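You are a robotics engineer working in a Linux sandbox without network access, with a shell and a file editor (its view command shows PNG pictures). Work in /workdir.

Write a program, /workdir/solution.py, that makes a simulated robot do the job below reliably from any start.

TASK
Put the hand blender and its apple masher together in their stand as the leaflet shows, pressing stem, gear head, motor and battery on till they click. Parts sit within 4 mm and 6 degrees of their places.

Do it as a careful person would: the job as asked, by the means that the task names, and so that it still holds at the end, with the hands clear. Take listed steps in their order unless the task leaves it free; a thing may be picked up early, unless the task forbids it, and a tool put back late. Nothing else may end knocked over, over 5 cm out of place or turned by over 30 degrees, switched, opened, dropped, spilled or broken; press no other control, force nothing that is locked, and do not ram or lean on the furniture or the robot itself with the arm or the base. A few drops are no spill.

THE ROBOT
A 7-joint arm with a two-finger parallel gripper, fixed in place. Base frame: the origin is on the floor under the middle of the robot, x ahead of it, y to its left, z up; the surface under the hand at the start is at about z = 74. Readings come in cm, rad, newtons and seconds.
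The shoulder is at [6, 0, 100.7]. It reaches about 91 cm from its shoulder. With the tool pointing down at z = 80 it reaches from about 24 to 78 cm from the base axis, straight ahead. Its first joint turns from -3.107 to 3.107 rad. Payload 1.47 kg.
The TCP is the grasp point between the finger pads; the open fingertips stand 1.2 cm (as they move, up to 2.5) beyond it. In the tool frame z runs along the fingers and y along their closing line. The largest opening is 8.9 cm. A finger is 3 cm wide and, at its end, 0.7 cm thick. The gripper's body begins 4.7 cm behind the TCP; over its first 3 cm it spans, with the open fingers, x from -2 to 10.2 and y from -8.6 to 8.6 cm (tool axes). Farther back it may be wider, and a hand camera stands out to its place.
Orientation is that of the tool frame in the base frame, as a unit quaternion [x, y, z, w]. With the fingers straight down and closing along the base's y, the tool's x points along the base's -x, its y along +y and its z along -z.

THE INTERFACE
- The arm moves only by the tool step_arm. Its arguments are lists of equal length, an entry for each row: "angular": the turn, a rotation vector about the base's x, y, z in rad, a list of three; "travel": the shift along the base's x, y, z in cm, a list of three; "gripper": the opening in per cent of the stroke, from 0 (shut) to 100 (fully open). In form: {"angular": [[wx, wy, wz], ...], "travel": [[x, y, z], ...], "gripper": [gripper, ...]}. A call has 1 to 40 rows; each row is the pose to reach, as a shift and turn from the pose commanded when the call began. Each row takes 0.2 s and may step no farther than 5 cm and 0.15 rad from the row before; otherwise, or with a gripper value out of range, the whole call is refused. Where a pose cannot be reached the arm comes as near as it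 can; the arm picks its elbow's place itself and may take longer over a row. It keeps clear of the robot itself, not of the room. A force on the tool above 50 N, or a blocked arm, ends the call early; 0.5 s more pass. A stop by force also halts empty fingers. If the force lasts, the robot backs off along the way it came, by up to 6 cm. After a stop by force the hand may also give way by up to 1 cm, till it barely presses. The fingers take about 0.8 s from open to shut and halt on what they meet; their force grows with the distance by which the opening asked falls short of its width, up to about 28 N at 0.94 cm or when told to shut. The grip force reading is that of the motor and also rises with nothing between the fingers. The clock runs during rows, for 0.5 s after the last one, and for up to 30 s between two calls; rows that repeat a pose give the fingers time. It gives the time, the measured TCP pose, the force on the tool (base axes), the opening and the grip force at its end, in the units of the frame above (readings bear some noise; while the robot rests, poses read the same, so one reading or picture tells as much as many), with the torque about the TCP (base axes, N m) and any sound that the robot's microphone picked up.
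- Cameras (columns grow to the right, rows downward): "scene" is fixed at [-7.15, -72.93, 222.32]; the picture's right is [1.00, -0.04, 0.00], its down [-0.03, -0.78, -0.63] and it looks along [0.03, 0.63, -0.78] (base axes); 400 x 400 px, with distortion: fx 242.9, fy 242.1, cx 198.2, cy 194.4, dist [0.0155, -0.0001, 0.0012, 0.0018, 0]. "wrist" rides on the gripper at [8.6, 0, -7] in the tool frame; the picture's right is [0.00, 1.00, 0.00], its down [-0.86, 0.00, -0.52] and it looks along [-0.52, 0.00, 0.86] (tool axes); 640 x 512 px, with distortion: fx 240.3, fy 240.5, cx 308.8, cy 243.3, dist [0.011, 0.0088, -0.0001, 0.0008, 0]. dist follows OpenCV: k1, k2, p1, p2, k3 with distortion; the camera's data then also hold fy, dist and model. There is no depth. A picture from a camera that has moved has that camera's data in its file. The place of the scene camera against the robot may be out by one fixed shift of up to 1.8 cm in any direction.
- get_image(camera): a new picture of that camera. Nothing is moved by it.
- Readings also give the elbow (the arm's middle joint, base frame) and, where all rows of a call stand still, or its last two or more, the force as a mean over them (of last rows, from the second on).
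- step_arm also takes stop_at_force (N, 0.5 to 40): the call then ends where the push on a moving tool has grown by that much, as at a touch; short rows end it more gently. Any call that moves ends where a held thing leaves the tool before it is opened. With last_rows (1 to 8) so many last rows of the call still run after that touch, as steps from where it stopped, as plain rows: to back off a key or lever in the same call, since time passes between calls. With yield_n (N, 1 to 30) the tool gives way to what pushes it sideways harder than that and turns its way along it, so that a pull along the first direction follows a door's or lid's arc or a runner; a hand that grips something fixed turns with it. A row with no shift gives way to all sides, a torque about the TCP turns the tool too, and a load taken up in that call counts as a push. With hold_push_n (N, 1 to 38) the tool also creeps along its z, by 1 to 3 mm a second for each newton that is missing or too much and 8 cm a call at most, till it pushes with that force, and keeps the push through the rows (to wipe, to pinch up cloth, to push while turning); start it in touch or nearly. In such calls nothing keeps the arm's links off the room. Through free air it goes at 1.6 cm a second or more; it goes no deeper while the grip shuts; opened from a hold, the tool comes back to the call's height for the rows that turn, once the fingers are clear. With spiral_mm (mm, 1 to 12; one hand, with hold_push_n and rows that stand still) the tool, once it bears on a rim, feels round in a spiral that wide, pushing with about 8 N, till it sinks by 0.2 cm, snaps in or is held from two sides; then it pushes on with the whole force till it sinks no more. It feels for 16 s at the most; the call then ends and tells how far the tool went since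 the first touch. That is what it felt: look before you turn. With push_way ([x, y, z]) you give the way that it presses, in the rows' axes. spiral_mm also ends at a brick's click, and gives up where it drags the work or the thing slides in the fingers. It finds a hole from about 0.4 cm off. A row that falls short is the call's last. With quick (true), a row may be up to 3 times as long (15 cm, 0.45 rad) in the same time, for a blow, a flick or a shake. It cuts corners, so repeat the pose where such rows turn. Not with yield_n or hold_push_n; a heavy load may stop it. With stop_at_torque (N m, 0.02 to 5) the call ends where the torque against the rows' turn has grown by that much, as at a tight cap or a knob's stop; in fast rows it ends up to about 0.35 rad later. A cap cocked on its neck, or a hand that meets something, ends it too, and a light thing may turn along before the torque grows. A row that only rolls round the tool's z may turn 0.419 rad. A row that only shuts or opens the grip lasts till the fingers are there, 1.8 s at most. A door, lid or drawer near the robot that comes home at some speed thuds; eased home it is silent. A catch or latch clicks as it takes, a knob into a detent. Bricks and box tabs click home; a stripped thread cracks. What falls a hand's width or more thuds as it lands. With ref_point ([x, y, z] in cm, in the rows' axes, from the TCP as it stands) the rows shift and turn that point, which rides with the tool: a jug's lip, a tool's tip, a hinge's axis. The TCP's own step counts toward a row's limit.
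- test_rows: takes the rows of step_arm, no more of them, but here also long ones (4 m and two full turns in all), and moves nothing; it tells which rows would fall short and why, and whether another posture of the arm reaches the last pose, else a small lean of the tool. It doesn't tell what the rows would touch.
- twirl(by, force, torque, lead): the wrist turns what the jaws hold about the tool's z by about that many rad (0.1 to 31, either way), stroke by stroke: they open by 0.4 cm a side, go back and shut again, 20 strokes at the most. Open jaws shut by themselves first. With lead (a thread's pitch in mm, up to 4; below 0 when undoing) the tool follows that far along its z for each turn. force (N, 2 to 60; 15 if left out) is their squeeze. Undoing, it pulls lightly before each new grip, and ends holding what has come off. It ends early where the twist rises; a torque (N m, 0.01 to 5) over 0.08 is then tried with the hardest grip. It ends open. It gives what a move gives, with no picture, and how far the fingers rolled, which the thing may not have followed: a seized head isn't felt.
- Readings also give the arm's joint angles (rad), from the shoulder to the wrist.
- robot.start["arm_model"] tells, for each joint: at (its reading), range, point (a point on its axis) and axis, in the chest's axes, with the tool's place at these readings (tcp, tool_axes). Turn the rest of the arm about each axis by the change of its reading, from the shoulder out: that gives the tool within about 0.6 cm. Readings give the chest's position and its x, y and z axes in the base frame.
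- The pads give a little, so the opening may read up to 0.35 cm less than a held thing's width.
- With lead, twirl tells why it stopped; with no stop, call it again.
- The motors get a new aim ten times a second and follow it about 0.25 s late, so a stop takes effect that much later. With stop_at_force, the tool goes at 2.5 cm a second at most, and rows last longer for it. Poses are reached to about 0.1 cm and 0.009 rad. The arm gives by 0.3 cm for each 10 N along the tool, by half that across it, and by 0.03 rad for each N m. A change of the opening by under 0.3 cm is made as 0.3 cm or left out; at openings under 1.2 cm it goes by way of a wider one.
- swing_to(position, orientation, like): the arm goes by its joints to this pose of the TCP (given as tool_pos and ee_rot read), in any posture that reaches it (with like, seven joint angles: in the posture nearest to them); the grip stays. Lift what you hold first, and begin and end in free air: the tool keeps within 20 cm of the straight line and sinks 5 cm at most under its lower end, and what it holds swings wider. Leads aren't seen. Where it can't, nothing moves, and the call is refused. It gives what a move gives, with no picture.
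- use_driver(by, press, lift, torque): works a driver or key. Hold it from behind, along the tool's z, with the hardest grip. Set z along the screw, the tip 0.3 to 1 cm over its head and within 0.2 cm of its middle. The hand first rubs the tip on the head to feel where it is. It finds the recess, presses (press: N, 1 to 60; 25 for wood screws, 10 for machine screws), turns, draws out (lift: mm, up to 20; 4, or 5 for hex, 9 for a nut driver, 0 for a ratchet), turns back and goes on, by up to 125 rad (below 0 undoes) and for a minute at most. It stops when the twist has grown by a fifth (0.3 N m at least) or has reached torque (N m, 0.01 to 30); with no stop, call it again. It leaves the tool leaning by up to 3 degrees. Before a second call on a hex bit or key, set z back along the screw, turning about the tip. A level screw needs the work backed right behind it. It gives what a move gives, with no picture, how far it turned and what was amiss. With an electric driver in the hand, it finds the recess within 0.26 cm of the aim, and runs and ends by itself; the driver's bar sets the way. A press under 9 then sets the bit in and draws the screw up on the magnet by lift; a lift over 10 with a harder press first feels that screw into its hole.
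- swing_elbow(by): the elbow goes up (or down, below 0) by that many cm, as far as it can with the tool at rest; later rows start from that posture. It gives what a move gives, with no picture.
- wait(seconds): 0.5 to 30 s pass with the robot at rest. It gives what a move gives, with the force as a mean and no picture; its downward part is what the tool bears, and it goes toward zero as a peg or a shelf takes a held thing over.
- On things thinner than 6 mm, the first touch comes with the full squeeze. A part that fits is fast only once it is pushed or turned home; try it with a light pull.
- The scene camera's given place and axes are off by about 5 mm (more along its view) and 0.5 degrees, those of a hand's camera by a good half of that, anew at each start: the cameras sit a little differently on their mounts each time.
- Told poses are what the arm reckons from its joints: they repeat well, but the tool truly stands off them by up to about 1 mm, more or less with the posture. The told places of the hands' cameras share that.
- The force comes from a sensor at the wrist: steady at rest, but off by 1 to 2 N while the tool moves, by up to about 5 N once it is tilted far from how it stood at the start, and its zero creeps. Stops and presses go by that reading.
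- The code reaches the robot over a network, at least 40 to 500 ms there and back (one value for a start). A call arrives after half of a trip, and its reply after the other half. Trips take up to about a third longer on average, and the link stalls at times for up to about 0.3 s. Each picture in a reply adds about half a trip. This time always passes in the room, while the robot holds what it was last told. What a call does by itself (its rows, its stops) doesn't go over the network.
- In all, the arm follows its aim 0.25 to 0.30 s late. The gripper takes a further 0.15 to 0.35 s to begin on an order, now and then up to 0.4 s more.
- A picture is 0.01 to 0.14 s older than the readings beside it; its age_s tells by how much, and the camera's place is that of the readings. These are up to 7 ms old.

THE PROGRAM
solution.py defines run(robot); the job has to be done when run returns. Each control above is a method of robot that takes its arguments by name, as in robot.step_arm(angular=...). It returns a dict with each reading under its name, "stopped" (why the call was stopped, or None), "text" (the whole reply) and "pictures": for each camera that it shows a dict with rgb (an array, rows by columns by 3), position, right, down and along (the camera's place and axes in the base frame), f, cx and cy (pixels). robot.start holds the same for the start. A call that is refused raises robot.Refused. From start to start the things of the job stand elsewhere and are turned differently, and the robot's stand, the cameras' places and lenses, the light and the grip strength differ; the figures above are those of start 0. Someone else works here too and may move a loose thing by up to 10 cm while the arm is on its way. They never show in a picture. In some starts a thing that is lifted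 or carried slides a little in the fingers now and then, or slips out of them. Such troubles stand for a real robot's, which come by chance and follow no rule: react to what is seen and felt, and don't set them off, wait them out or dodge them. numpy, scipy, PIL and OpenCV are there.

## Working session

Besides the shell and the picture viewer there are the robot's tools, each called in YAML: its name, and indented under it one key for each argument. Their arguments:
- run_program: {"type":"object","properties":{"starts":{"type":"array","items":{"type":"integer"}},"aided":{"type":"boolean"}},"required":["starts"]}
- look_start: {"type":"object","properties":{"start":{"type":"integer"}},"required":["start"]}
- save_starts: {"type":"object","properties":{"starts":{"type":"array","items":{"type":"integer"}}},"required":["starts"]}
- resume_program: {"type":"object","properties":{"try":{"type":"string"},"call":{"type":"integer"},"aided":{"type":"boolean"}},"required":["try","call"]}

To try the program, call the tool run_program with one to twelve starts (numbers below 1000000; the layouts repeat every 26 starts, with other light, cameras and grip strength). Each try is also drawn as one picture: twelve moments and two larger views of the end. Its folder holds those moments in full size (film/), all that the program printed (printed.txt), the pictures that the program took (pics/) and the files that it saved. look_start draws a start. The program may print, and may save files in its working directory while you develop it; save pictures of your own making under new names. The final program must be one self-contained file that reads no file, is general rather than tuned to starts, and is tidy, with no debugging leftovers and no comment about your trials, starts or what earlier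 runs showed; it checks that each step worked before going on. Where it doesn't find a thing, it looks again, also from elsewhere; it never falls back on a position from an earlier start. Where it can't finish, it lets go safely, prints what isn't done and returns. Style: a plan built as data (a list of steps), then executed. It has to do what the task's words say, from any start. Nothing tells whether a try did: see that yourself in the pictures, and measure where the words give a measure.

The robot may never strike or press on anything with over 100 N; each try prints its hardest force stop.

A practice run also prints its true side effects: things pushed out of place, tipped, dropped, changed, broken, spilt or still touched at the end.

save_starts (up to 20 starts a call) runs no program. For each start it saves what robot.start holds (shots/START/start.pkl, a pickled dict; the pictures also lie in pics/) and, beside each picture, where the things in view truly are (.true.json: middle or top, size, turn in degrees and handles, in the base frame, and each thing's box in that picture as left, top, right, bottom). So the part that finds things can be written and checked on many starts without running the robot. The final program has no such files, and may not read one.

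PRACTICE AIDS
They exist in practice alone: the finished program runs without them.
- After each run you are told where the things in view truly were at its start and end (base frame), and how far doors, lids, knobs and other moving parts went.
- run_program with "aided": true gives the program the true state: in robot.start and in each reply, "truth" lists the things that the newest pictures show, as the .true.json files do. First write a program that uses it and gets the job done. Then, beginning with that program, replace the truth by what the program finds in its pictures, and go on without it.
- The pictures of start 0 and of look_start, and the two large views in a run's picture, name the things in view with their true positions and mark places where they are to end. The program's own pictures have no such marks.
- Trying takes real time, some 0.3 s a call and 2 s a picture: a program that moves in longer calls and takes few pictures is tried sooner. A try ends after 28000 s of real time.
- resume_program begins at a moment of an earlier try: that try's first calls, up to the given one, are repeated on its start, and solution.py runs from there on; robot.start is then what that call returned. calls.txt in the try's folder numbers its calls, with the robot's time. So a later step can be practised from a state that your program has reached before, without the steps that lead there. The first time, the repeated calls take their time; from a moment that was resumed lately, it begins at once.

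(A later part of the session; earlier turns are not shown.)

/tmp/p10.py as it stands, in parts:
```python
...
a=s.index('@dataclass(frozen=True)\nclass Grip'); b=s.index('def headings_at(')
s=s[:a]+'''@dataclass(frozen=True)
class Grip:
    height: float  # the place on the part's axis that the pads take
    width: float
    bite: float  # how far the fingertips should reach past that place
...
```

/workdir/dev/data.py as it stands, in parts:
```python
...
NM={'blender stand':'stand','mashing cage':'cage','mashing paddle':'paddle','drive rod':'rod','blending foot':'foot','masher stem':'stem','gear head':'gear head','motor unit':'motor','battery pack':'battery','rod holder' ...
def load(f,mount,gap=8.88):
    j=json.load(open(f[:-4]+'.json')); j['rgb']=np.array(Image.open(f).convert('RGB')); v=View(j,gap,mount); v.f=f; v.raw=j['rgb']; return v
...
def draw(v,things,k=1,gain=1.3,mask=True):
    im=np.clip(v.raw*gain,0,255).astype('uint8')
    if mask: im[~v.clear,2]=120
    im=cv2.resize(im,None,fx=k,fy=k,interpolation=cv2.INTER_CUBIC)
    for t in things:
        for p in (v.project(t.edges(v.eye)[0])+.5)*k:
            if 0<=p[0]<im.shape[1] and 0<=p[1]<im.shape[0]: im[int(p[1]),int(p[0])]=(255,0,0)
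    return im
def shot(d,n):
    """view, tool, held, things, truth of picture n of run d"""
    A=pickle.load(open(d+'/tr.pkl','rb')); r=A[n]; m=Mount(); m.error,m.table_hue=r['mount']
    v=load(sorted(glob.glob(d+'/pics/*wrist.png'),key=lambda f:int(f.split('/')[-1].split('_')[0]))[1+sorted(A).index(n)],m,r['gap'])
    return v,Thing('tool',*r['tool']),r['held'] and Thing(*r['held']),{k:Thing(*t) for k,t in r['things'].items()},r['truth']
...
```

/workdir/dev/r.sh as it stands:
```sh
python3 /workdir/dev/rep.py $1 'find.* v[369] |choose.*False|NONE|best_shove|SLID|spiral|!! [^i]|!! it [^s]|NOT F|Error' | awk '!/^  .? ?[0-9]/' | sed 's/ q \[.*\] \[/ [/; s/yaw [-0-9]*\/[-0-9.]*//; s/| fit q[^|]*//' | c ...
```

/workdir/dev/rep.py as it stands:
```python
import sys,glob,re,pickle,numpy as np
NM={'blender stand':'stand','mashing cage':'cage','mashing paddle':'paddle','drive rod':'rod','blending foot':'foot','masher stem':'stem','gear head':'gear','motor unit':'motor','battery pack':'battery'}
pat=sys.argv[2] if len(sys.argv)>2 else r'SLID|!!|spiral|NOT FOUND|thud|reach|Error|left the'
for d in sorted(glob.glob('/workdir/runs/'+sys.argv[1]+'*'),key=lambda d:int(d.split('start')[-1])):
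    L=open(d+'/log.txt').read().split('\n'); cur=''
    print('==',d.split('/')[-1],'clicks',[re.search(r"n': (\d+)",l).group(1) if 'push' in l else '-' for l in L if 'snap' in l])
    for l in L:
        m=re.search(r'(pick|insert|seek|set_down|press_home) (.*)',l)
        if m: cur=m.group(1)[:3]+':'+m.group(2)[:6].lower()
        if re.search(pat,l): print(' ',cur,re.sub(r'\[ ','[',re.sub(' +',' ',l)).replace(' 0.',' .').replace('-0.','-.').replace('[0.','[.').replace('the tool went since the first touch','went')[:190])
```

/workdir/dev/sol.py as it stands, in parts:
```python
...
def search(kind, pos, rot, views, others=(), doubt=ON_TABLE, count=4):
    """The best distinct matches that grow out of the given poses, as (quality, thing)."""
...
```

run_program:
  starts: [52,53,54,55,56,57,58,59,60,61,62,63]
  aided: true

```text
start 52: the program ran to its end; ended at 332 s after 161 calls; force stops 0; side effects: none; picture: runs/022_start52/film.png
truly, at the start (base frame, cm): blender stand middle [54.9, 1.3, 75.9], turned -82.0 degrees; mashing cage middle [40.3, 9.1, 75.8], turned 74.0 degrees; mashing paddle middle [31.4, 23.8, 75.7], turned -137.0 degrees; drive rod middle [38.3, -4.9, 78.7], turned 75.0 degrees; blending foot middle [63.3, 19.9, 81.0], turned -40.0 degrees; drive rod middle [36.7, -10.7, 78.7], turned 75.0 degrees; masher stem middle [60.2, -26.7, 79.6], turned 118.0 degrees; gear head middle [41.3, 23.8, 76.6], turned -24.0 degrees; motor unit middle [59.4, 29.5, 80.0], turned 45.0 degrees; battery pack middle [49.3, -15.9, 76.3], turned -33.0 degrees; rod holder middle [37.5, -7.8, 75.6], turned -105.0 degrees; screw band middle [45.5, 38.3, 75.0], turned 90.0 degrees; screw band middle [36.8, 38.9, 75.0], turned 90.0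 degrees; screw band middle [54.2, 38.9, 75.0], turned 90.0 degrees; screw band middle [62.9, 38.3, 75.0], turned 90.0 degrees
truly, at the end (base frame, cm): blender stand middle [55.0, 1.3, 75.9], turned -82.0 degrees; mashing cage middle [54.4, 6.4, 77.2], turned 66.0 degrees; blending foot middle [55.7, -4.4, 82.4], turned -97.0 degrees; masher stem middle [54.4, 6.4, 84.1], turned 124.0 degrees; gear head middle [54.4, 6.5, 90.7], turned -30.0 degrees; motor unit middle [55.7, -4.4, 93.9], turned -82.0 degrees; battery pack middle [55.7, -4.4, 101.1], turned -33.0 degrees; rod holder middle [37.5, -7.8, 75.6], turned -105.0 degrees
The blender and the masher are assembled.
calls 161 t 332.3

start 53: the program ran to its end; ended at 363 s after 163 calls; force stops 0; side effects: none; picture: runs/022_start53/film.png
truly, at the start (base frame, cm): blender stand middle [48.4, -3.3, 75.9], turned -85.0 degrees; mashing cage middle [48.1, -21.1, 75.8], turned 99.0 degrees; mashing paddle middle [34.3, 11.1, 75.7], turned 151.0 degrees; blending foot middle [63.3, 25.2, 81.0], turned -82.0 degrees; masher stem middle [60.7, -22.3, 79.6], turned -11.0 degrees; gear head middle [51.5, 17.4, 76.6], turned 98.0 degrees; motor unit middle [43.7, 22.1, 80.0], turned 79.0 degrees; battery pack middle [41.1, -34.0, 76.3], turned 84.0 degrees; screw band middle [45.5, 33.3, 75.0], turned 90.0 degrees; screw band middle [36.8, 33.9, 75.0], turned 90.0 degrees; screw band middle [54.2, 33.9, 75.0], turned 90.0 degrees; glass lid middle [46.9, 43.3, 75.4], turned 90.0 degrees; glass lid middle [39.1, 43.3, 75.4], turned 90.0 degrees; lid board middle [50.8, 43.3, 74.4], turned 90.0 degrees; glass lid middle [54.7, 43.3, 75.4], turned 90.0 degrees; screw band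 middle [62.9, 33.3, 75.0], turned 90.0 degrees
truly, at the end (base frame, cm): blender stand middle [48.4, -3.3, 75.9], turned -85.0 degrees; mashing cage middle [48.0, 2.0, 77.2], turned 126.0 degrees; blending foot middle [48.8, -9.1, 82.4], turned -84.0 degrees; masher stem middle [48.0, 2.0, 84.1], turned -16.0 degrees; gear head middle [48.0, 2.0, 90.7], turned 93.0 degrees; motor unit middle [48.8, -9.1, 93.9], turned -83.0 degrees; battery pack middle [48.8, -9.1, 101.1], turned 92.0 degrees; rod holder middle [36.4, -14.9, 75.6], turned -105.0 degrees
The blender and the masher are assembled.
calls 163 t 362.9

start 54: the program ran to its end; ended at 417 s after 178 calls; force stops 0; side effects: none; picture: runs/022_start54/film.png
truly, at the start (base frame, cm): blender stand middle [53.9, -6.2, 75.9], turned -78.0 degrees; mashing cage middle [48.1, -26.8, 75.8], turned 38.0 degrees; mashing paddle middle [48.0, 21.7, 75.7], turned 109.0 degrees; drive rod middle [39.0, -11.1, 78.7], turned 89.0 degrees; blending foot middle [66.2, 4.2, 81.0], turned 176.0 degrees; drive rod middle [38.8, -17.1, 78.7], turned 89.0 degrees; masher stem middle [62.5, -32.0, 79.6], turned -21.0 degrees; gear head middle [34.4, 5.0, 76.6], turned -117.0 degrees; motor unit middle [50.7, 12.3, 80.0], turned -89.0 degrees; battery pack middle [37.1, -26.0, 76.3], turned -33.0 degrees; rod holder middle [38.9, -14.1, 75.6], turned -91.0 degrees
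truly, at the end (base frame, cm): blender stand middle [53.9, -6.2, 75.9], turned -78.0 degrees; mashing cage middle [53.0, -1.1, 77.2], turned 57.0 degrees; blending foot middle [55.1, -11.8, 82.4], turned 152.0 degrees; masher stem middle [53.0, -1.1, 84.1], turned -9.0 degrees; gear head middle [53.0, -1.1, 90.7], turned -120.0 degrees; motor unit middle [55.1, -11.8, 93.9], turned -77.0 degrees; battery pack middle [55.1, -11.8, 101.1], turned -36.0 degrees; rod holder middle [38.9, -14.1, 75.6], turned -92.0 degrees
motor: it slipped out of the fingers
The blender and the masher are assembled.
calls 178 t 416.8

start 55: the program ran to its end; ended at 452 s after 176 calls; force stops 0; side effects: none; picture: runs/022_start55/film.png
truly, at the start (base frame, cm): blender stand middle [62.9, -8.1, 75.9], turned 58.0 degrees; mashing cage middle [59.2, -30.3, 75.8], turned -11.0 degrees; mashing paddle middle [44.8, 1.0, 75.7], turned 37.0 degrees; drive rod middle [44.6, -15.8, 78.7], turned 106.0 degrees; blending foot middle [72.6, 15.3, 81.0], turned 34.0 degrees; drive rod middle [46.3, -21.5, 78.7], turned 106.0 degrees; masher stem middle [74.1, -35.1, 79.6], turned 64.0 degrees; gear head middle [51.3, 16.2, 76.6], turned -138.0 degrees; motor unit middle [61.7, 12.7, 80.0], turned 52.0 degrees; battery pack middle [44.5, -31.6, 76.3], turned -159.0 degrees; rod holder middle [45.4, -18.6, 75.6], turned -74.0 degrees
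truly, at the end (base frame, cm): blender stand middle [62.9, -8.1, 75.9], turned 58.0 degrees; mashing cage middle [60.3, -12.6, 77.2], turned 33.0 degrees; blending foot middle [66.0, -3.3, 82.4], turned 33.0 degrees; masher stem middle [60.3, -12.6, 84.1], turned -2.0 degrees; gear head middle [60.3, -12.5, 90.7], turned -167.0 degrees; motor unit middle [66.0, -3.3, 93.9], turned 61.0 degrees; battery pack middle [66.0, -3.3, 101.1], turned -164.0 degrees; rod holder middle [45.4, -18.6, 75.6], turned -74.0 degrees
cage: it has moved
cage: it has moved
The blender and the masher are assembled.
calls 176 t 451.7

start 56: the program ran to its end; ended at 384 s after 169 calls; force stops 0; side effects: none; picture: runs/022_start56/film.png
truly, at the start (base frame, cm): blender stand middle [72.0, 15.9, 75.9], turned -89.0 degrees; mashing cage middle [47.1, -10.0, 75.8], turned 48.0 degrees; mashing paddle middle [47.3, 20.7, 75.7], turned 38.0 degrees; drive rod middle [51.4, 7.7, 78.7], turned 76.0 degrees; blending foot middle [68.3, 38.7, 81.0], turned -48.0 degrees; drive rod middle [50.0, 1.9, 78.7], turned 76.0 degrees; masher stem middle [64.8, -4.3, 79.6], turned -80.0 degrees; gear head middle [55.9, 28.9, 76.6], turned -53.0 degrees; motor unit middle [57.6, 38.2, 80.0], turned -146.0 degrees; battery pack middle [59.2, 15.0, 76.3], turned 35.0 degrees; rod holder middle [50.7, 4.8, 75.6], turned -104.0 degrees; screw band middle [46.8, 48.9, 75.0], turned 90.0 degrees
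truly, at the end (base frame, cm): blender stand middle [72.0, 15.9, 75.9], turned -89.0 degrees; mashing cage middle [72.1, 21.1, 77.2], turned 44.0 degrees; blending foot middle [72.0, 10.1, 82.4], turned -39.0 degrees; masher stem middle [72.1, 21.1, 84.1], turned -89.0 degrees; gear head middle [72.1, 21.1, 90.7], turned -179.0 degrees; motor unit middle [72.0, 10.1, 93.9], turned -91.0 degrees; battery pack middle [72.0, 10.1, 101.1], turned -14.0 degrees; rod holder middle [50.7, 4.8, 75.6], turned -103.0 degrees
cage: it has moved
cage: it has moved
The blender and the masher are assembled.
calls 169 t 383.6

start 57: the program ran to its end; ended at 411 s after 159 calls; force stops 0; side effects: none; picture: runs/022_start57/film.png
truly, at the start (base frame, cm): blender stand middle [50.7, -7.6, 75.9], turned 92.0 degrees; mashing cage middle [48.6, -26.4, 75.8], turned 137.0 degrees; drive rod middle [38.1, 2.5, 78.7], turned 89.0 degrees; blending foot middle [64.4, 6.1, 81.0], turned 55.0 degrees; drive rod middle [38.0, -3.5, 78.7], turned 89.0 degrees; masher stem middle [64.0, -11.7, 79.6], turned 7.0 degrees; gear head middle [60.0, 27.5, 76.6], turned -81.0 degrees; motor unit middle [52.6, 19.3, 80.0], turned -107.0 degrees; battery pack middle [34.5, -15.5, 76.3], turned -10.0 degrees; rod holder middle [38.0, -0.5, 75.6], turned -91.0 degrees
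truly, at the end (base frame, cm): blender stand middle [50.7, -7.6, 75.9], turned 92.0 degrees; mashing cage middle [51.0, -12.8, 77.2], turned 120.0 degrees; blending foot middle [50.4, -1.8, 82.4], turned 58.0 degrees; masher stem middle [51.0, -12.8, 84.1], turned 13.0 degrees; gear head middle [51.0, -12.8, 90.7], turned -82.0 degrees; motor unit middle [50.4, -1.8, 93.9], turned 91.0 degrees; battery pack middle [50.4, -1.8, 101.1], turned -7.0 degrees; rod holder middle [38.0, -0.5, 75.6], turned -91.0 degrees
The blender and the masher are assembled.
calls 159 t 410.7

start 58: the program ran to its end; ended at 362 s after 167 calls; force stops 0; side effects: none; picture: runs/022_start58/film.png
truly, at the start (base frame, cm): blender stand middle [59.5, 9.7, 75.9], turned -85.0 degrees; mashing cage middle [54.9, -12.2, 75.8], turned -66.0 degrees; mashing paddle middle [50.0, 28.0, 75.7], turned -125.0 degrees; drive rod middle [45.0, 9.2, 78.7], turned 114.0 degrees; blending foot middle [72.5, 22.5, 81.0], turned 95.0 degrees; drive rod middle [47.5, 3.8, 78.7], turned 114.0 degrees; masher stem middle [72.9, -8.7, 79.6], turned 124.0 degrees; gear head middle [72.5, 14.2, 76.6], turned -21.0 degrees; motor unit middle [51.0, 39.7, 80.0], turned 168.0 degrees; battery pack middle [74.5, 5.9, 76.3], turned -20.0 degrees; rod holder middle [46.3, 6.5, 75.6], turned -66.0 degrees
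truly, at the end (base frame, cm): blender stand middle [59.5, 9.7, 75.9], turned -85.0 degrees; mashing cage middle [59.2, 14.9, 77.2], turned -66.0 degrees; blending foot middle [60.0, 3.9, 82.4], turned 54.0 degrees; masher stem middle [59.2, 14.9, 84.1], turned 117.0 degrees; gear head middle [59.2, 14.9, 90.7], turned -20.0 degrees; motor unit middle [60.0, 3.9, 93.9], turned -85.0 degrees; battery pack middle [60.0, 3.9, 101.1], turned -22.0 degrees; rod holder middle [46.3, 6.5, 75.6], turned -66.0 degrees
The blender and the masher are assembled.
calls 167 t 362.0

start 59: the program ran to its end; ended at 421 s after 182 calls; force stops 0; side effects: none; picture: runs/022_start59/film.png
truly, at the start (base frame, cm): blender stand middle [64.2, 8.1, 75.9], turned 158.0 degrees; mashing cage middle [48.2, -10.0, 75.8], turned -163.0 degrees; mashing paddle middle [48.5, 29.9, 75.7], turned -69.0 degrees; drive rod middle [44.3, 10.7, 78.7], turned 81.0 degrees; blending foot middle [43.6, 40.4, 81.0], turned 85.0 degrees; drive rod middle [43.4, 4.8, 78.7], turned 81.0 degrees; masher stem middle [72.9, -9.4, 79.6], turned 52.0 degrees; gear head middle [43.8, 18.7, 76.6], turned -81.0 degrees; motor unit middle [71.0, 24.5, 80.0], turned -52.0 degrees; battery pack middle [62.1, -15.1, 76.3], turned 58.0 degrees; screw band middle [46.8, 48.9, 75.0], turned 90.0 degrees; glass lid middle [49.1, 58.3, 75.4], turned 90.0 degrees; screw band middle [55.5, 48.3, 75.0], turned 90.0 degrees
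truly, at the end (base frame, cm): blender stand middle [64.2, 8.1, 75.9], turned 158.0 degrees; mashing cage middle [69.1, 6.1, 77.2], turned -154.0 degrees; blending foot middle [59.0, 10.3, 82.4], turned 123.0 degrees; masher stem middle [69.1, 6.1, 84.1], turned 55.0 degrees; gear head middle [69.1, 6.1, 90.7], turned -87.0 degrees; motor unit middle [59.0, 10.3, 93.9], turned 159.0 degrees; battery pack middle [59.0, 10.3, 101.1], turned 57.0 degrees; rod holder middle [43.8, 7.7, 75.6], turned -99.0 degrees
cage: it has moved
cage: it has moved
battery: it slipped out of the fingers
The blender and the masher are assembled.
calls 182 t 421.3

start 60: the program ran to its end; ended at 751 s after 295 calls; force stops 0; side effects: none; picture: runs/022_start60/film.png
truly, at the start (base frame, cm): blender stand middle [56.4, 0.0, 75.9], turned -83.0 degrees; mashing cage middle [69.0, 7.2, 75.8], turned -4.0 degrees; mashing paddle middle [41.0, 26.5, 75.7], turned 2.0 degrees; drive rod middle [42.8, -5.2, 78.7], turned 99.0 degrees; blending foot middle [60.8, 20.4, 81.0], turned 26.0 degrees; drive rod middle [43.8, -11.1, 78.7], turned 99.0 degrees; masher stem middle [64.2, -23.0, 79.6], turned 175.0 degrees; gear head middle [52.1, 19.4, 76.6], turned 71.0 degrees; motor unit middle [44.6, 8.1, 80.0], turned -15.0 degrees; battery pack middle [46.6, -27.1, 76.3], turned 167.0 degrees; screw band middle [50.5, 38.3, 75.0], turned 90.0 degrees; screw band middle [41.8, 38.9, 75.0], turned 90.0 degrees; screw band middle [59.2, 38.9, 75.0], turned 90.0 degrees; glass lid middle [44.1, 48.3, 75.4], turned 90.0 degrees; rod holder middle [43.3, -8.1, 75.6], turned -81.0 degrees; glass lid middle [51.9, 48.3, 75.4], turned 90.0 degrees
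truly, at the end (base frame, cm): blender stand middle [56.4, 0.0, 75.9], turned -83.0 degrees; mashing cage middle [55.9, 5.2, 77.2], turned 11.0 degrees; blending foot middle [57.1, -5.8, 82.4], turned -35.0 degrees; masher stem middle [55.9, 5.2, 84.1], turned 171.0 degrees; gear head middle [55.9, 5.2, 90.7], turned 15.0 degrees; motor unit middle [43.4, 37.4, 76.4], turned -73.0 degrees; battery pack middle [46.6, -27.1, 76.3], turned 167.0 degrees
motor: it slipped out of the fingers
motor: the fingers touched something on their way down
motor: the fingers touched something on their way down
motor: the fingers touched something on their way down
motor: the fingers touched something on their way down
motor: the fingers touched something on their way down
motor: the fingers touched something on their way down
The motor could not be put in its place.
Not done: motor onto foot, battery onto motor
calls 295 t 750.9

start 61: the program ran to its end; ended at 406 s after 169 calls; force stops 0; side effects: none; picture: runs/022_start61/film.png
truly, at the start (base frame, cm): blender stand middle [54.8, -6.7, 75.9], turned 172.0 degrees; mashing cage middle [48.1, -22.5, 75.8], turned 98.0 degrees; mashing paddle middle [46.1, 7.1, 75.7], turned -97.0 degrees; drive rod middle [36.2, -7.5, 78.7], turned 77.0 degrees; blending foot middle [60.3, 6.5, 81.0], turned 47.0 degrees; drive rod middle [34.9, -13.3, 78.7], turned 77.0 degrees; masher stem middle [75.7, -32.6, 79.6], turned -12.0 degrees; gear head middle [35.2, 18.4, 76.6], turned -1.0 degrees; motor unit middle [51.9, 18.1, 80.0], turned 20.0 degrees; battery pack middle [59.5, -28.4, 76.3], turned 91.0 degrees; rod holder middle [35.5, -10.4, 75.6], turned -103.0 degrees; leaflet middle [81.9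, -4.9, 87.3], turned -89.0 degrees; screw band middle [45.5, 33.3, 75.0], turned 90.0 degrees; screw band middle [54.2, 33.9, 75.0], turned 90.0 degrees; screw band middle [62.9, 33.3, 75.0], turned 90.0 degrees; screw band middle [36.8, 33.9, 75.0], turned 90.0 degrees
truly, at the end (base frame, cm): blender stand middle [54.8, -6.7, 75.9], turned 172.0 degrees; mashing cage middle [60.0, -7.4, 77.2], turned 112.0 degrees; blending foot middle [49.0, -5.8, 82.4], turned 140.0 degrees; masher stem middle [60.0, -7.4, 84.1], turned -71.0 degrees; gear head middle [60.0, -7.4, 90.7], turned 3.0 degrees; motor unit middle [49.0, -5.8, 93.9], turned 172.0 degrees; battery pack middle [49.0, -5.8, 101.1], turned 92.0 degrees; rod holder middle [35.4, -10.4, 75.6], turned -103.0 degrees
The blender and the masher are assembled.
calls 169 t 405.4

start 62: the program ran to its end; ended at 434 s after 185 calls; force stops 0; side effects: none; picture: runs/022_start62/film.png
truly, at the start (base frame, cm): blender stand middle [48.3, 4.4, 75.9], turned -16.0 degrees; mashing cage middle [57.2, -23.5, 75.8], turned 149.0 degrees; mashing paddle middle [44.6, 19.3, 75.7], turned -167.0 degrees; drive rod middle [42.2, -18.1, 78.7], turned 75.0 degrees; blending foot middle [58.8, -10.9, 81.0], turned 170.0 degrees; drive rod middle [40.6, -23.9, 78.7], turned 75.0 degrees; masher stem middle [65.1, -36.5, 79.6], turned 149.0 degrees; gear head middle [65.7, 3.3, 76.6], turned -15.0 degrees; motor unit middle [69.7, -5.8, 80.0], turned 134.0 degrees; battery pack middle [67.2, -18.0, 76.3], turned 89.0 degrees; rod holder middle [41.4, -21.0, 75.6], turned -105.0 degrees; screw band middle [50.5, 28.3, 75.0], turned 90.0 degrees; screw band middle [41.8, 28.9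, 75.0], turned 90.0 degrees; screw band middle [59.2, 28.9, 75.0], turned 90.0 degrees; leaflet middle [86.8, -8.7, 87.3], turned -87.0 degrees
truly, at the end (base frame, cm): blender stand middle [48.3, 4.4, 75.9], turned -16.0 degrees; mashing cage middle [43.5, 5.8, 77.2], turned 135.0 degrees; blending foot middle [53.8, 2.8, 82.4], turned 167.0 degrees; masher stem middle [43.5, 5.8, 84.1], turned 155.0 degrees; gear head middle [43.5, 5.8, 90.7], turned -13.0 degrees; motor unit middle [53.8, 2.8, 93.9], turned -10.0 degrees; battery pack middle [53.8, 2.8, 101.1], turned 115.0 degrees; rod holder middle [41.4, -21.0, 75.6], turned -104.0 degrees
battery: it has moved
battery: it has moved
battery: it slipped out of the fingers
The blender and the masher are assembled.
calls 185 t 433.4

start 63: the program ran to its end; ended at 392 s after 188 calls; force stops 0; side effects: none; picture: runs/022_start63/film.png
truly, at the start (base frame, cm): blender stand middle [49.6, -1.2, 75.9], turned 102.0 degrees; mashing cage middle [44.3, -26.9, 75.8], turned 31.0 degrees; mashing paddle middle [39.2, 18.6, 75.7], turned -39.0 degrees; drive rod middle [34.4, -11.8, 78.7], turned 92.0 degrees; blending foot middle [62.7, 14.8, 81.0], turned -56.0 degrees; drive rod middle [34.6, -17.8, 78.7], turned 92.0 degrees; masher stem middle [68.0, -28.9, 79.6], turned 40.0 degrees; gear head middle [34.2, 1.6, 76.6], turned 114.0 degrees; motor unit middle [51.7, 25.4, 80.0], turned 65.0 degrees; battery pack middle [65.6, -12.9, 76.3], turned -177.0 degrees; rod holder middle [34.5, -14.8, 75.6], turned -88.0 degrees
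truly, at the end (base frame, cm): blender stand middle [49.6, -1.2, 75.9], turned 102.0 degrees; mashing cage middle [50.7, -6.3, 77.2], turned 31.0 degrees; blending foot middle [48.4, 4.5, 82.4], turned -8.0 degrees; masher stem middle [50.7, -6.3, 84.1], turned 47.0 degrees; gear head middle [50.7, -6.3, 90.7], turned 114.0 degrees; motor unit middle [48.4, 4.5, 93.9], turned 103.0 degrees; battery pack middle [48.4, 4.5, 101.1], turned -171.0 degrees; rod holder middle [34.5, -14.8, 75.6], turned -88.0 degrees
motor: it slipped out of the fingers
The blender and the masher are assembled.
calls 188 t 392.3
```

```bash
cd /workdir && sh dev/r.sh 022_start60 | head -30; grep -n "slipped" -B8 runs/022_start60/log.txt | cut -c1-200; grep -E "choose_grasp|stop_at_force" runs/022_start60/log.txt | tail -12 | cut -c1-170; grep -E "motor|MOTOR|button" -A1 runs/022_start62/log.txt | cut -c1-190 | tail -32 | head -24
```

```text
== 022_start60 clicks ['28', '18']
  see:motor 142 322.2 find motor v3 NOT FOUND [3.7s]
  see:motor 154 348.7 find motor v9 q .61 [37.58 35.85 76.5 ] ax [.96 .29 . ] err [.13 -.06 .11] tilt 89.9/90  [11.4s]
  see:motor 160 376.1 find motor v3 q .64 [37.58 35.84 76.36] ax [.95 .3 .01] err [.13 -.04 .02] tilt 89.5/90  [3.7s]
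  see:motor 170 398.0 choose_grasp [42.65 37.47 76.92 16.52 -30. ] h 5 o 6.8 seat False [6.0s]
  pic:motor 176 414.7 !! the fingers touched something on their way down
  see:motor 182 429.4 find motor v3 q .68 [37.59 35.85 76.31] ax [.96 .29 .01] err [.14 -.05 -.04] tilt 89.6/90  [3.7s]
  see:motor 190 455.1 choose_grasp [42.49 37.41 76.94 16.83 -20. ] h 5 o 5.8 seat False [6.3s]
  pic:motor 196 475.6 !! the fingers touched something on their way down
  see:motor 210 515.4 choose_grasp [42.55 37.42 76.92 196.82 30. ] h 5 o 6.8 seat False [6.0s]
  pic:motor 217 541.2 !! the fingers touched something on their way down
  see:motor 239 593.8 choose_grasp [48.56 38.88 76.86 16.62 -10. ] h 10.2 o 5.8 seat False [7.3s]
  pic:motor 245 611.5 !! the fingers touched something on their way down
  see:motor 259 650.6 choose_grasp [42.67 37.12 76.95 196.92 30. ] h 5 o 6.8 seat False [5.0s]
  see:motor 288 727.6 choose_grasp [42.58 37.1 77.01 16.37 -10. ] h 5 o 5.8 seat False [7.5s]
124-127  285.2 pick MOTOR
125-129  294.5  refit motor v1 q 0.59 [44.6   8.   74.02] d [ 0.04 -0.04  0.  ] err [ 0.   -0.1   0.02] tilt 0.0/0 yaw -15/-15.0 
126-131  297.1  refit motor v1 q 0.63 [44.54  7.96 74.02] d [-0.06 -0.03  0.  ] err [-0.06 -0.14  0.02] tilt 0.0/0 yaw -15/-15.0 
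127-131  297.1  refit motor v2 q 0.63 [44.56  7.98 74.02] d [-0.05 -0.02  0.  ] err [-0.04 -0.12  0.02] tilt 0.0/0 yaw -15/-15.0 
128-132  301.1  . step_ {'stop_at_force': 4.0} [44.54, 8.0, 83.22] F [0.1, 0.1, -0.1] gap 6.79  
129-133  303.2  set_fingers 0.0 -> 4.8 F [0.4, 0.1, 0.1] 
130-133  303.2 insert MOTOR
131-134  305.3   . step_ {} [45.24, 5.4, 93.06] F [0.5, 0.4, -0.3] gap 2.23 row 7: the held thing left the tool; the commande {'heard': 'thud'}
132:134  305.3  !! it slipped out of the fingers
170  398.0 choose_grasp [ 42.65  37.47  76.92  16.52 -30.  ] h 5 o 6.8 seat False q [ 0.71  0.41 -0.01  1.86 -0.    0.88  1.51] [6.0s]
175  413.5  . step_ {'stop_at_force': 4.0} [42.62, 37.44, 78.42] F [0.0, 0.3, 0.0] gap 6.84 row 11: the force on the tool changed by as much  
190  455.1 choose_grasp [ 42.49  37.41  76.94  16.83 -20.  ] h 5 o 5.8 seat False q [ 1.11  0.32 -0.4   2.02  0.17  0.83  2.46] [6.3s]
195  474.2  . step_ {'stop_at_force': 4.0} [42.62, 37.41, 78.61] F [-0.1, 0.3, 0.8] gap 5.83 row 11: the force on the tool changed by as much  
210  515.4 choose_grasp [ 42.55  37.42  76.92 196.82  30.  ] h 5 o 6.8 seat False q [ 1.47  0.41 -0.8   2.01  0.38  0.87  2.31] [6.0s]
216  539.9  . step_ {'stop_at_force': 4.0} [42.63, 37.42, 77.98] F [-0.1, 0.2, 0.2] gap 6.84 row 12: the force on the tool changed by as much  
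239  593.8 choose_grasp [ 48.56  38.88  76.86  16.62 -10.  ] h 10.2 o 5.8 seat False q [ 1.01  0.42 -0.35  1.87  0.19  0.88  1.37] [7.3s]
244  610.2  . step_ {'stop_at_force': 4.0} [48.55, 38.97, 78.44] F [0.1, -0.6, 2.2] gap 5.83 row 12: the force on the tool changed by as much  
259  650.6 choose_grasp [ 42.67  37.12  76.95 196.92  30.  ] h 5 o 6.8 seat False q [ 1.58  0.47 -0.93  2.    0.48  0.9   2.25] [5.0s]
265  673.7  . step_ {'stop_at_force': 4.0} [42.76, 37.15, 78.36] F [-0.2, 0.3, 0.3] gap 6.84 row 11: the force on the tool changed by as much  
288  727.6 choose_grasp [ 42.58  37.1   77.01  16.37 -10.  ] h 5 o 5.8 seat False q [ 1.13  0.45 -0.49  1.86  0.27  0.9   1.31] [7.5s]
293  744.7  . step_ {'stop_at_force': 4.0} [42.58, 37.08, 78.44] F [0.3, 0.2, 1.3] gap 5.83 row 11: the force on the tool changed by as much  
 14   27.7  find motor v6 q 0.75 [69.72 -5.87 74.04] ax [ 0. -0.  1.] err [ 0.02 -0.08  0.04] tilt 0.0/0 yaw -4/134.0 [1.7s]
 14   27.7  find battery v6 q 0.63 [ 67.32 -18.15  73.98] ax [-0. -0.  1.] err [ 0.12 -0.15 -0.02] tilt 0.0/0 [1.6s]
--
129  305.1   refit motor v1 q 0.69 [69.7  -5.87 74.04] d [-0.04  0.02 -0.  ] err [-0.   -0.07  0.04] tilt 0.0/0 yaw -4/134.0 
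131  309.3   refit motor v1 q 0.71 [69.71 -5.85 74.05] d [0.01 0.01 0.  ] err [ 0.01 -0.05  0.05] tilt 0.0/0 yaw -4/134.0 
131  309.3  look_for_button True err [ 0.01 -0.05  0.05] tilt 0.0/0 yaw 133/134.0 [0.7s]
131  309.3 choose_grasp [69.71 -5.86 83.23 76.75  0.  ] h 8.6 o 6.8 seat True q [-0.27  0.67  0.35  1.27 -0.23  1.24 -1.38] [1.4s]
131  309.3 pick MOTOR
133  313.1  refit motor v1 q 0.44 [69.71 -5.85 74.05] d [0. 0. 0.] err [ 0.01 -0.05  0.05] tilt 0.0/0 yaw 133/134.0 UNSURE
133  313.1   refit motor v1 q 0.54 [69.77 -5.8  74.05] d [0.06 0.06 0.  ] err [0.07 0.   0.05] tilt 0.0/0 yaw 133/134.0 
133  313.1  find motor v1 q 0.54 [69.77 -5.8  74.05] ax [ 0. -0.  1.] err [0.07 0.   0.05] tilt 0.0/0 yaw 133/134.0 
135  316.6  refit motor v1 q 0.70 [69.71 -5.88 74.05] d [-0.06 -0.08  0.  ] err [ 0.01 -0.08  0.05] tilt 0.0/0 yaw 133/134.0 
135  316.6  refit motor v2 q 0.65 [69.72 -5.85 74.05] d [-0.04 -0.06  0.  ] err [ 0.02 -0.06  0.05] tilt 0.0/0 yaw 134/134.0 
136  320.9  . step_ {'stop_at_force': 4.0} [69.76, -5.85, 83.22] F [0.0, 0.4, 0.1] gap 6.79  
--
137  323.1 insert MOTOR
139  329.8   check_hold  q 0.32 [-0.05 -0.    9.17] 0.2 | fit q 0.63 d [0.18 0.01 0.06] -0.4 | err [-0.06  0.06  0.24] tilt 0.2/0 yaw -16/-10.0 
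--
147  344.8  refit motor v1 q 0.75 [53.86  2.72 87.95] d [-0.03  0.04  0.  ] err [ 0.06 -0.08  0.05] tilt 0.0/0 yaw -16/-10.0 
147  344.8 choose_grasp [ 67.32 -18.18  77.88 -69.51   0.  ] h 3.0 o 6.8 seat True q [-0.02  0.    0.07  1.79  0.01  1.36  1.32] 
--
176  415.4   refit motor v1 q 0.53 [53.8   2.77 87.95] d [-0.05  0.06 -0.  ] err [ 0.   -0.03  0.05] tilt 0.0/0 yaw -16/-10.0 
178  418.7   check_hold  q 0.41 [-0.03 -0.    3.92] -0.1 | fit q 0.66 d [-0.01  0.07 -0.07] 0.1 | err [-0.01 -0.06  0.04] tilt 0.3/0 
```

```bash
cd /workdir && python3 - <<'E'
exec(open('dev/data.py').read())
d='runs/022_start60'
A=pickle.load(open(d+'/tr.pkl','rb')); K=sorted(A)
L=[int(l.split()[0]) for l in open(d+'/log.txt') if 'touched' in l]
ims=[]
for n in L[:4]:
    k=max(x for x in K if x<n)
    v,tool,h,things,tr=shot(d,k)
    ims.append(draw(v,list(things.values())))
print([(t['name'],t['centre'],t.get('size')) for t in tr if t['name'] not in NM or 'motor' in t['name']])
Image.fromarray(np.vstack([np.hstack(ims[:2]),np.hstack(ims[2:])])).save('/tmp/a.png')
E
```

```text
[('motor unit', [43.4, 37.4, 76.4], [4.8, 4.8, 12.0]), ('screw band', [51.2, 42.0, 75.0], [5.7, 5.7, 2.1]), ('screw band', [40.8, 42.1, 75.0], [5.7, 5.7, 2.1]), ('glass lid', [51.9, 48.4, 75.4], [4.8, 4.8, 1.3]), ('glass lid', [44.1, 48.4, 75.4], [4.8, 4.8, 1.3]), ('screw band', [59.2, 38.9, 75.0], [5.7, 5.7, 2.1]), ('lid board', [55.8, 48.4, 74.4], [7.0, 30.0, 0.8]), ('glass lid', [59.7, 48.4, 75.4], [4.8, 4.8, 1.3]), ('screw band', [67.9, 38.3, 75.0], [5.7, 5.7, 2.1])]
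```

View /tmp/a.png

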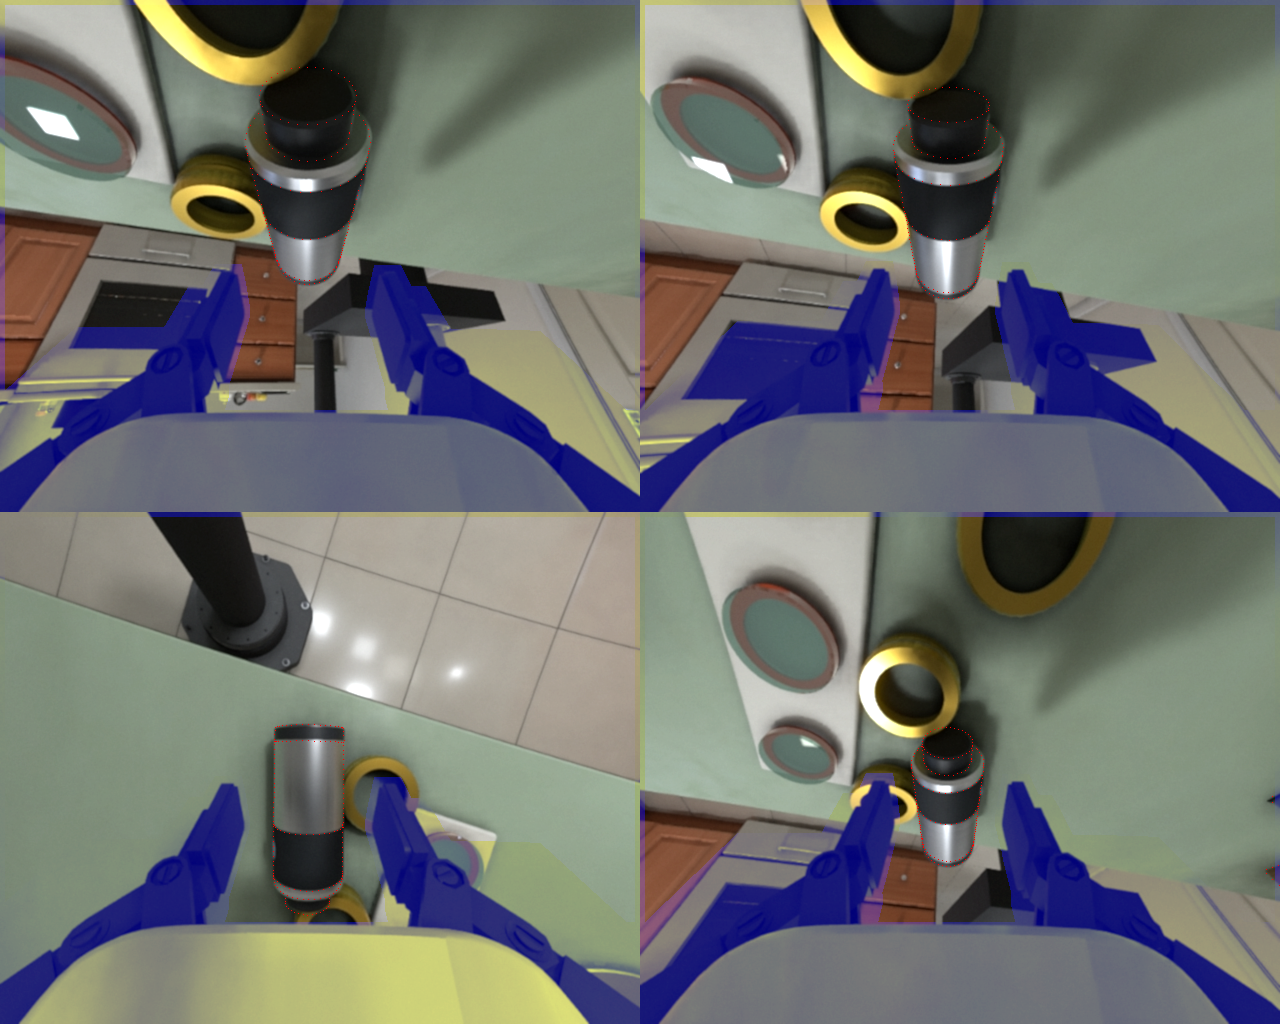

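```bash
cd /workdir && cat > dev/drops.py <<'E'
import glob,re,sys,numpy as np
for f in sorted(glob.glob('/workdir/runs/*/log.txt')):
    if f.split('/')[-2][:3]<(sys.argv[1] if len(sys.argv)>1 else '0'): continue
    L=open(f).read().split('\n')
    for i,l in enumerate(L):
        if 'left the tool' in l and 'FORCED' not in l:
            p=re.search(r'\[([-\d., ]+)\]',l); p=np.array(eval(p.group(0)))
            prev=[x for x in L[:i] if 'set_fingers' in x]
            if not prev: continue
            dt=float(l.split()[1])-float(prev[-1].split()[1])
            nx=next((x for x in L[i:] if re.search(r' find .* v\d+ q',x)),'')
            m=re.search(r'find (.*?) v\d+ q ([\d.]+) \[(.*?)\].*tilt ([\d.]+)',nx)
            if m:
                q=np.array(m.group(3).split(),float)
                print(f.split('/')[-2],m.group(1),'tcp z',p[2],'dt %.1f'%dt,'went %.0f'%np.linalg.norm((q-p)[:2]),'z',q[2],'tilt',m.group(4))
            else: print(f.split('/')[-2],'?',p,dt)
E
python3 dev/drops.py; grep -E "^13[5-9]|^14[0-7]" runs/022_start62/log.txt | cut -c1-200
```

```text
013_start3 cage tcp z 82.17 dt 4.2 went 2 z 79.34 tilt 129.7
013_start7 paddle tcp z 83.1 dt 2.1 went 4 z 74.02 tilt 0.0
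014_start12 ? [ 67.57 -20.39  88.12] 2.0
014_start3 ? [ 63.76 -26.13  88.5 ] 2.5
014_start4 ? [66.71 14.26 83.83] 10.700000000000003
015_start12 ? [47.21 26.83 88.21] 1.6999999999999886
015_start14 gear head tcp z 91.28 dt 1.6 went 3 z 74.0 tilt 0.0
015_start15 cage tcp z 81.2 dt 7.4 went 5 z 76.48 tilt 22.2
015_start3 paddle tcp z 82.67 dt 8.5 went 0 z 75.83 tilt 0.0
016_start18 foot tcp z 99.08 dt 2.0 went 3 z 76.65 tilt 92.4
018_start10 gear head tcp z 83.09 dt 1.5 went 2 z 74.0 tilt 0.0
018_start10 motor tcp z 99.17 dt 156.9 went 1 z 76.27 tilt 89.9
018_start24 battery tcp z 90.98 dt 2.3 went 12 z 76.21 tilt 89.6
018_start8 cage tcp z 81.08 dt 8.8 went 0 z 75.57 tilt 0.0
019_start1 cage tcp z 82.7 dt 2.2 went 9 z 74.0 tilt 0.0
019_start1 stem tcp z 89.19 dt 2.3 went 4 z 78.21 tilt 103.8
019_start10 stem tcp z 88.2 dt 2.3 went 5 z 74.0 tilt 0.0
019_start12 foot tcp z 92.85 dt 2.9 went 6 z 74.0 tilt 0.0
020_start16 paddle tcp z 81.16 dt 9.6 went 8 z 74.13 tilt 3.9
020_start16 stem tcp z 81.19 dt 7.6 went 5 z 78.09 tilt 103.8
022_start54 motor tcp z 96.11 dt 2.3 went 2 z 74.0 tilt 0.0
022_start59 battery tcp z 79.68 dt 1.8 went 6 z 74.02 tilt 5.0
022_start60 motor tcp z 93.06 dt 2.1 went 31 z 76.5 tilt 89.9
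022_start62 battery tcp z 99.35 dt 4.4 went 1 z 74.0 tilt 0.0
022_start63 motor tcp z 90.83 dt 2.1 went 2 z 74.0 tilt 0.0
135  316.6  refit motor v1 q 0.70 [69.71 -5.88 74.05] d [-0.06 -0.08  0.  ] err [ 0.01 -0.08  0.05] tilt 0.0/0 yaw 133/134.0 
135  316.6  refit motor v2 q 0.65 [69.72 -5.85 74.05] d [-0.04 -0.06  0.  ] err [ 0.02 -0.06  0.05] tilt 0.0/0 yaw 134/134.0 
136  320.9  . step_ {'stop_at_force': 4.0} [69.76, -5.85, 83.22] F [0.0, 0.4, 0.1] gap 6.79  
137  323.1  set_fingers 0.0 -> 4.79 F [-0.2, 0.5, -0.1] 
137  323.1 insert MOTOR
139  329.8   check_hold  q 0.32 [-0.05 -0.    9.17] 0.2 | fit q 0.63 d [0.18 0.01 0.06] -0.4 | err [-0.06  0.06  0.24] tilt 0.2/0 yaw -16/-10.0 
139  329.8   refit foot v1 q 0.85 [53.81  2.66 75.4 ] d [-0.06 -0.06  0.  ] err [ 0.01 -0.14  0.  ] tilt 0.0/0 
141  333.0   check_hold  q 0.30 [-0.05 -0.    9.17] 0.2 | fit q 0.61 d [0.22 0.05 0.09] -0.6 | err [0.   0.06 0.29] tilt 0.2/0 yaw -16/-10.0 
141  333.0  line_up [ 53.81   2.66 100.86 -72.82   0.22] rel 0.0 q [-0.02  0.01  0.08  1.91 -0.01  1.23  1.33] [1.1s]
142  336.9  . step_ {'stop_at_force': 4.0} [53.88, 2.71, 97.4] F [-0.2, 0.7, -2.0] gap 4.76 row 12: the force on the tool changed by as much  
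143  339.8  . step_ {'hold_push_n': 18} [54.0, 2.7, 97.3] F [-3.1, 0.9, 14.3] gap 4.76  {'heard': 'snap'}
147  344.8  refit motor v1 q 0.75 [53.86  2.72 87.95] d [-0.03  0.04  0.  ] err [ 0.06 -0.08  0.05] tilt 0.0/0 yaw -16/-10.0 
147  344.8 choose_grasp [ 67.32 -18.18  77.88 -69.51   0.  ] h 3.0 o 6.8 seat True q [-0.02  0.    0.07  1.79  0.01  1.36  1.32] 
147  344.8 pick BATTERY
```

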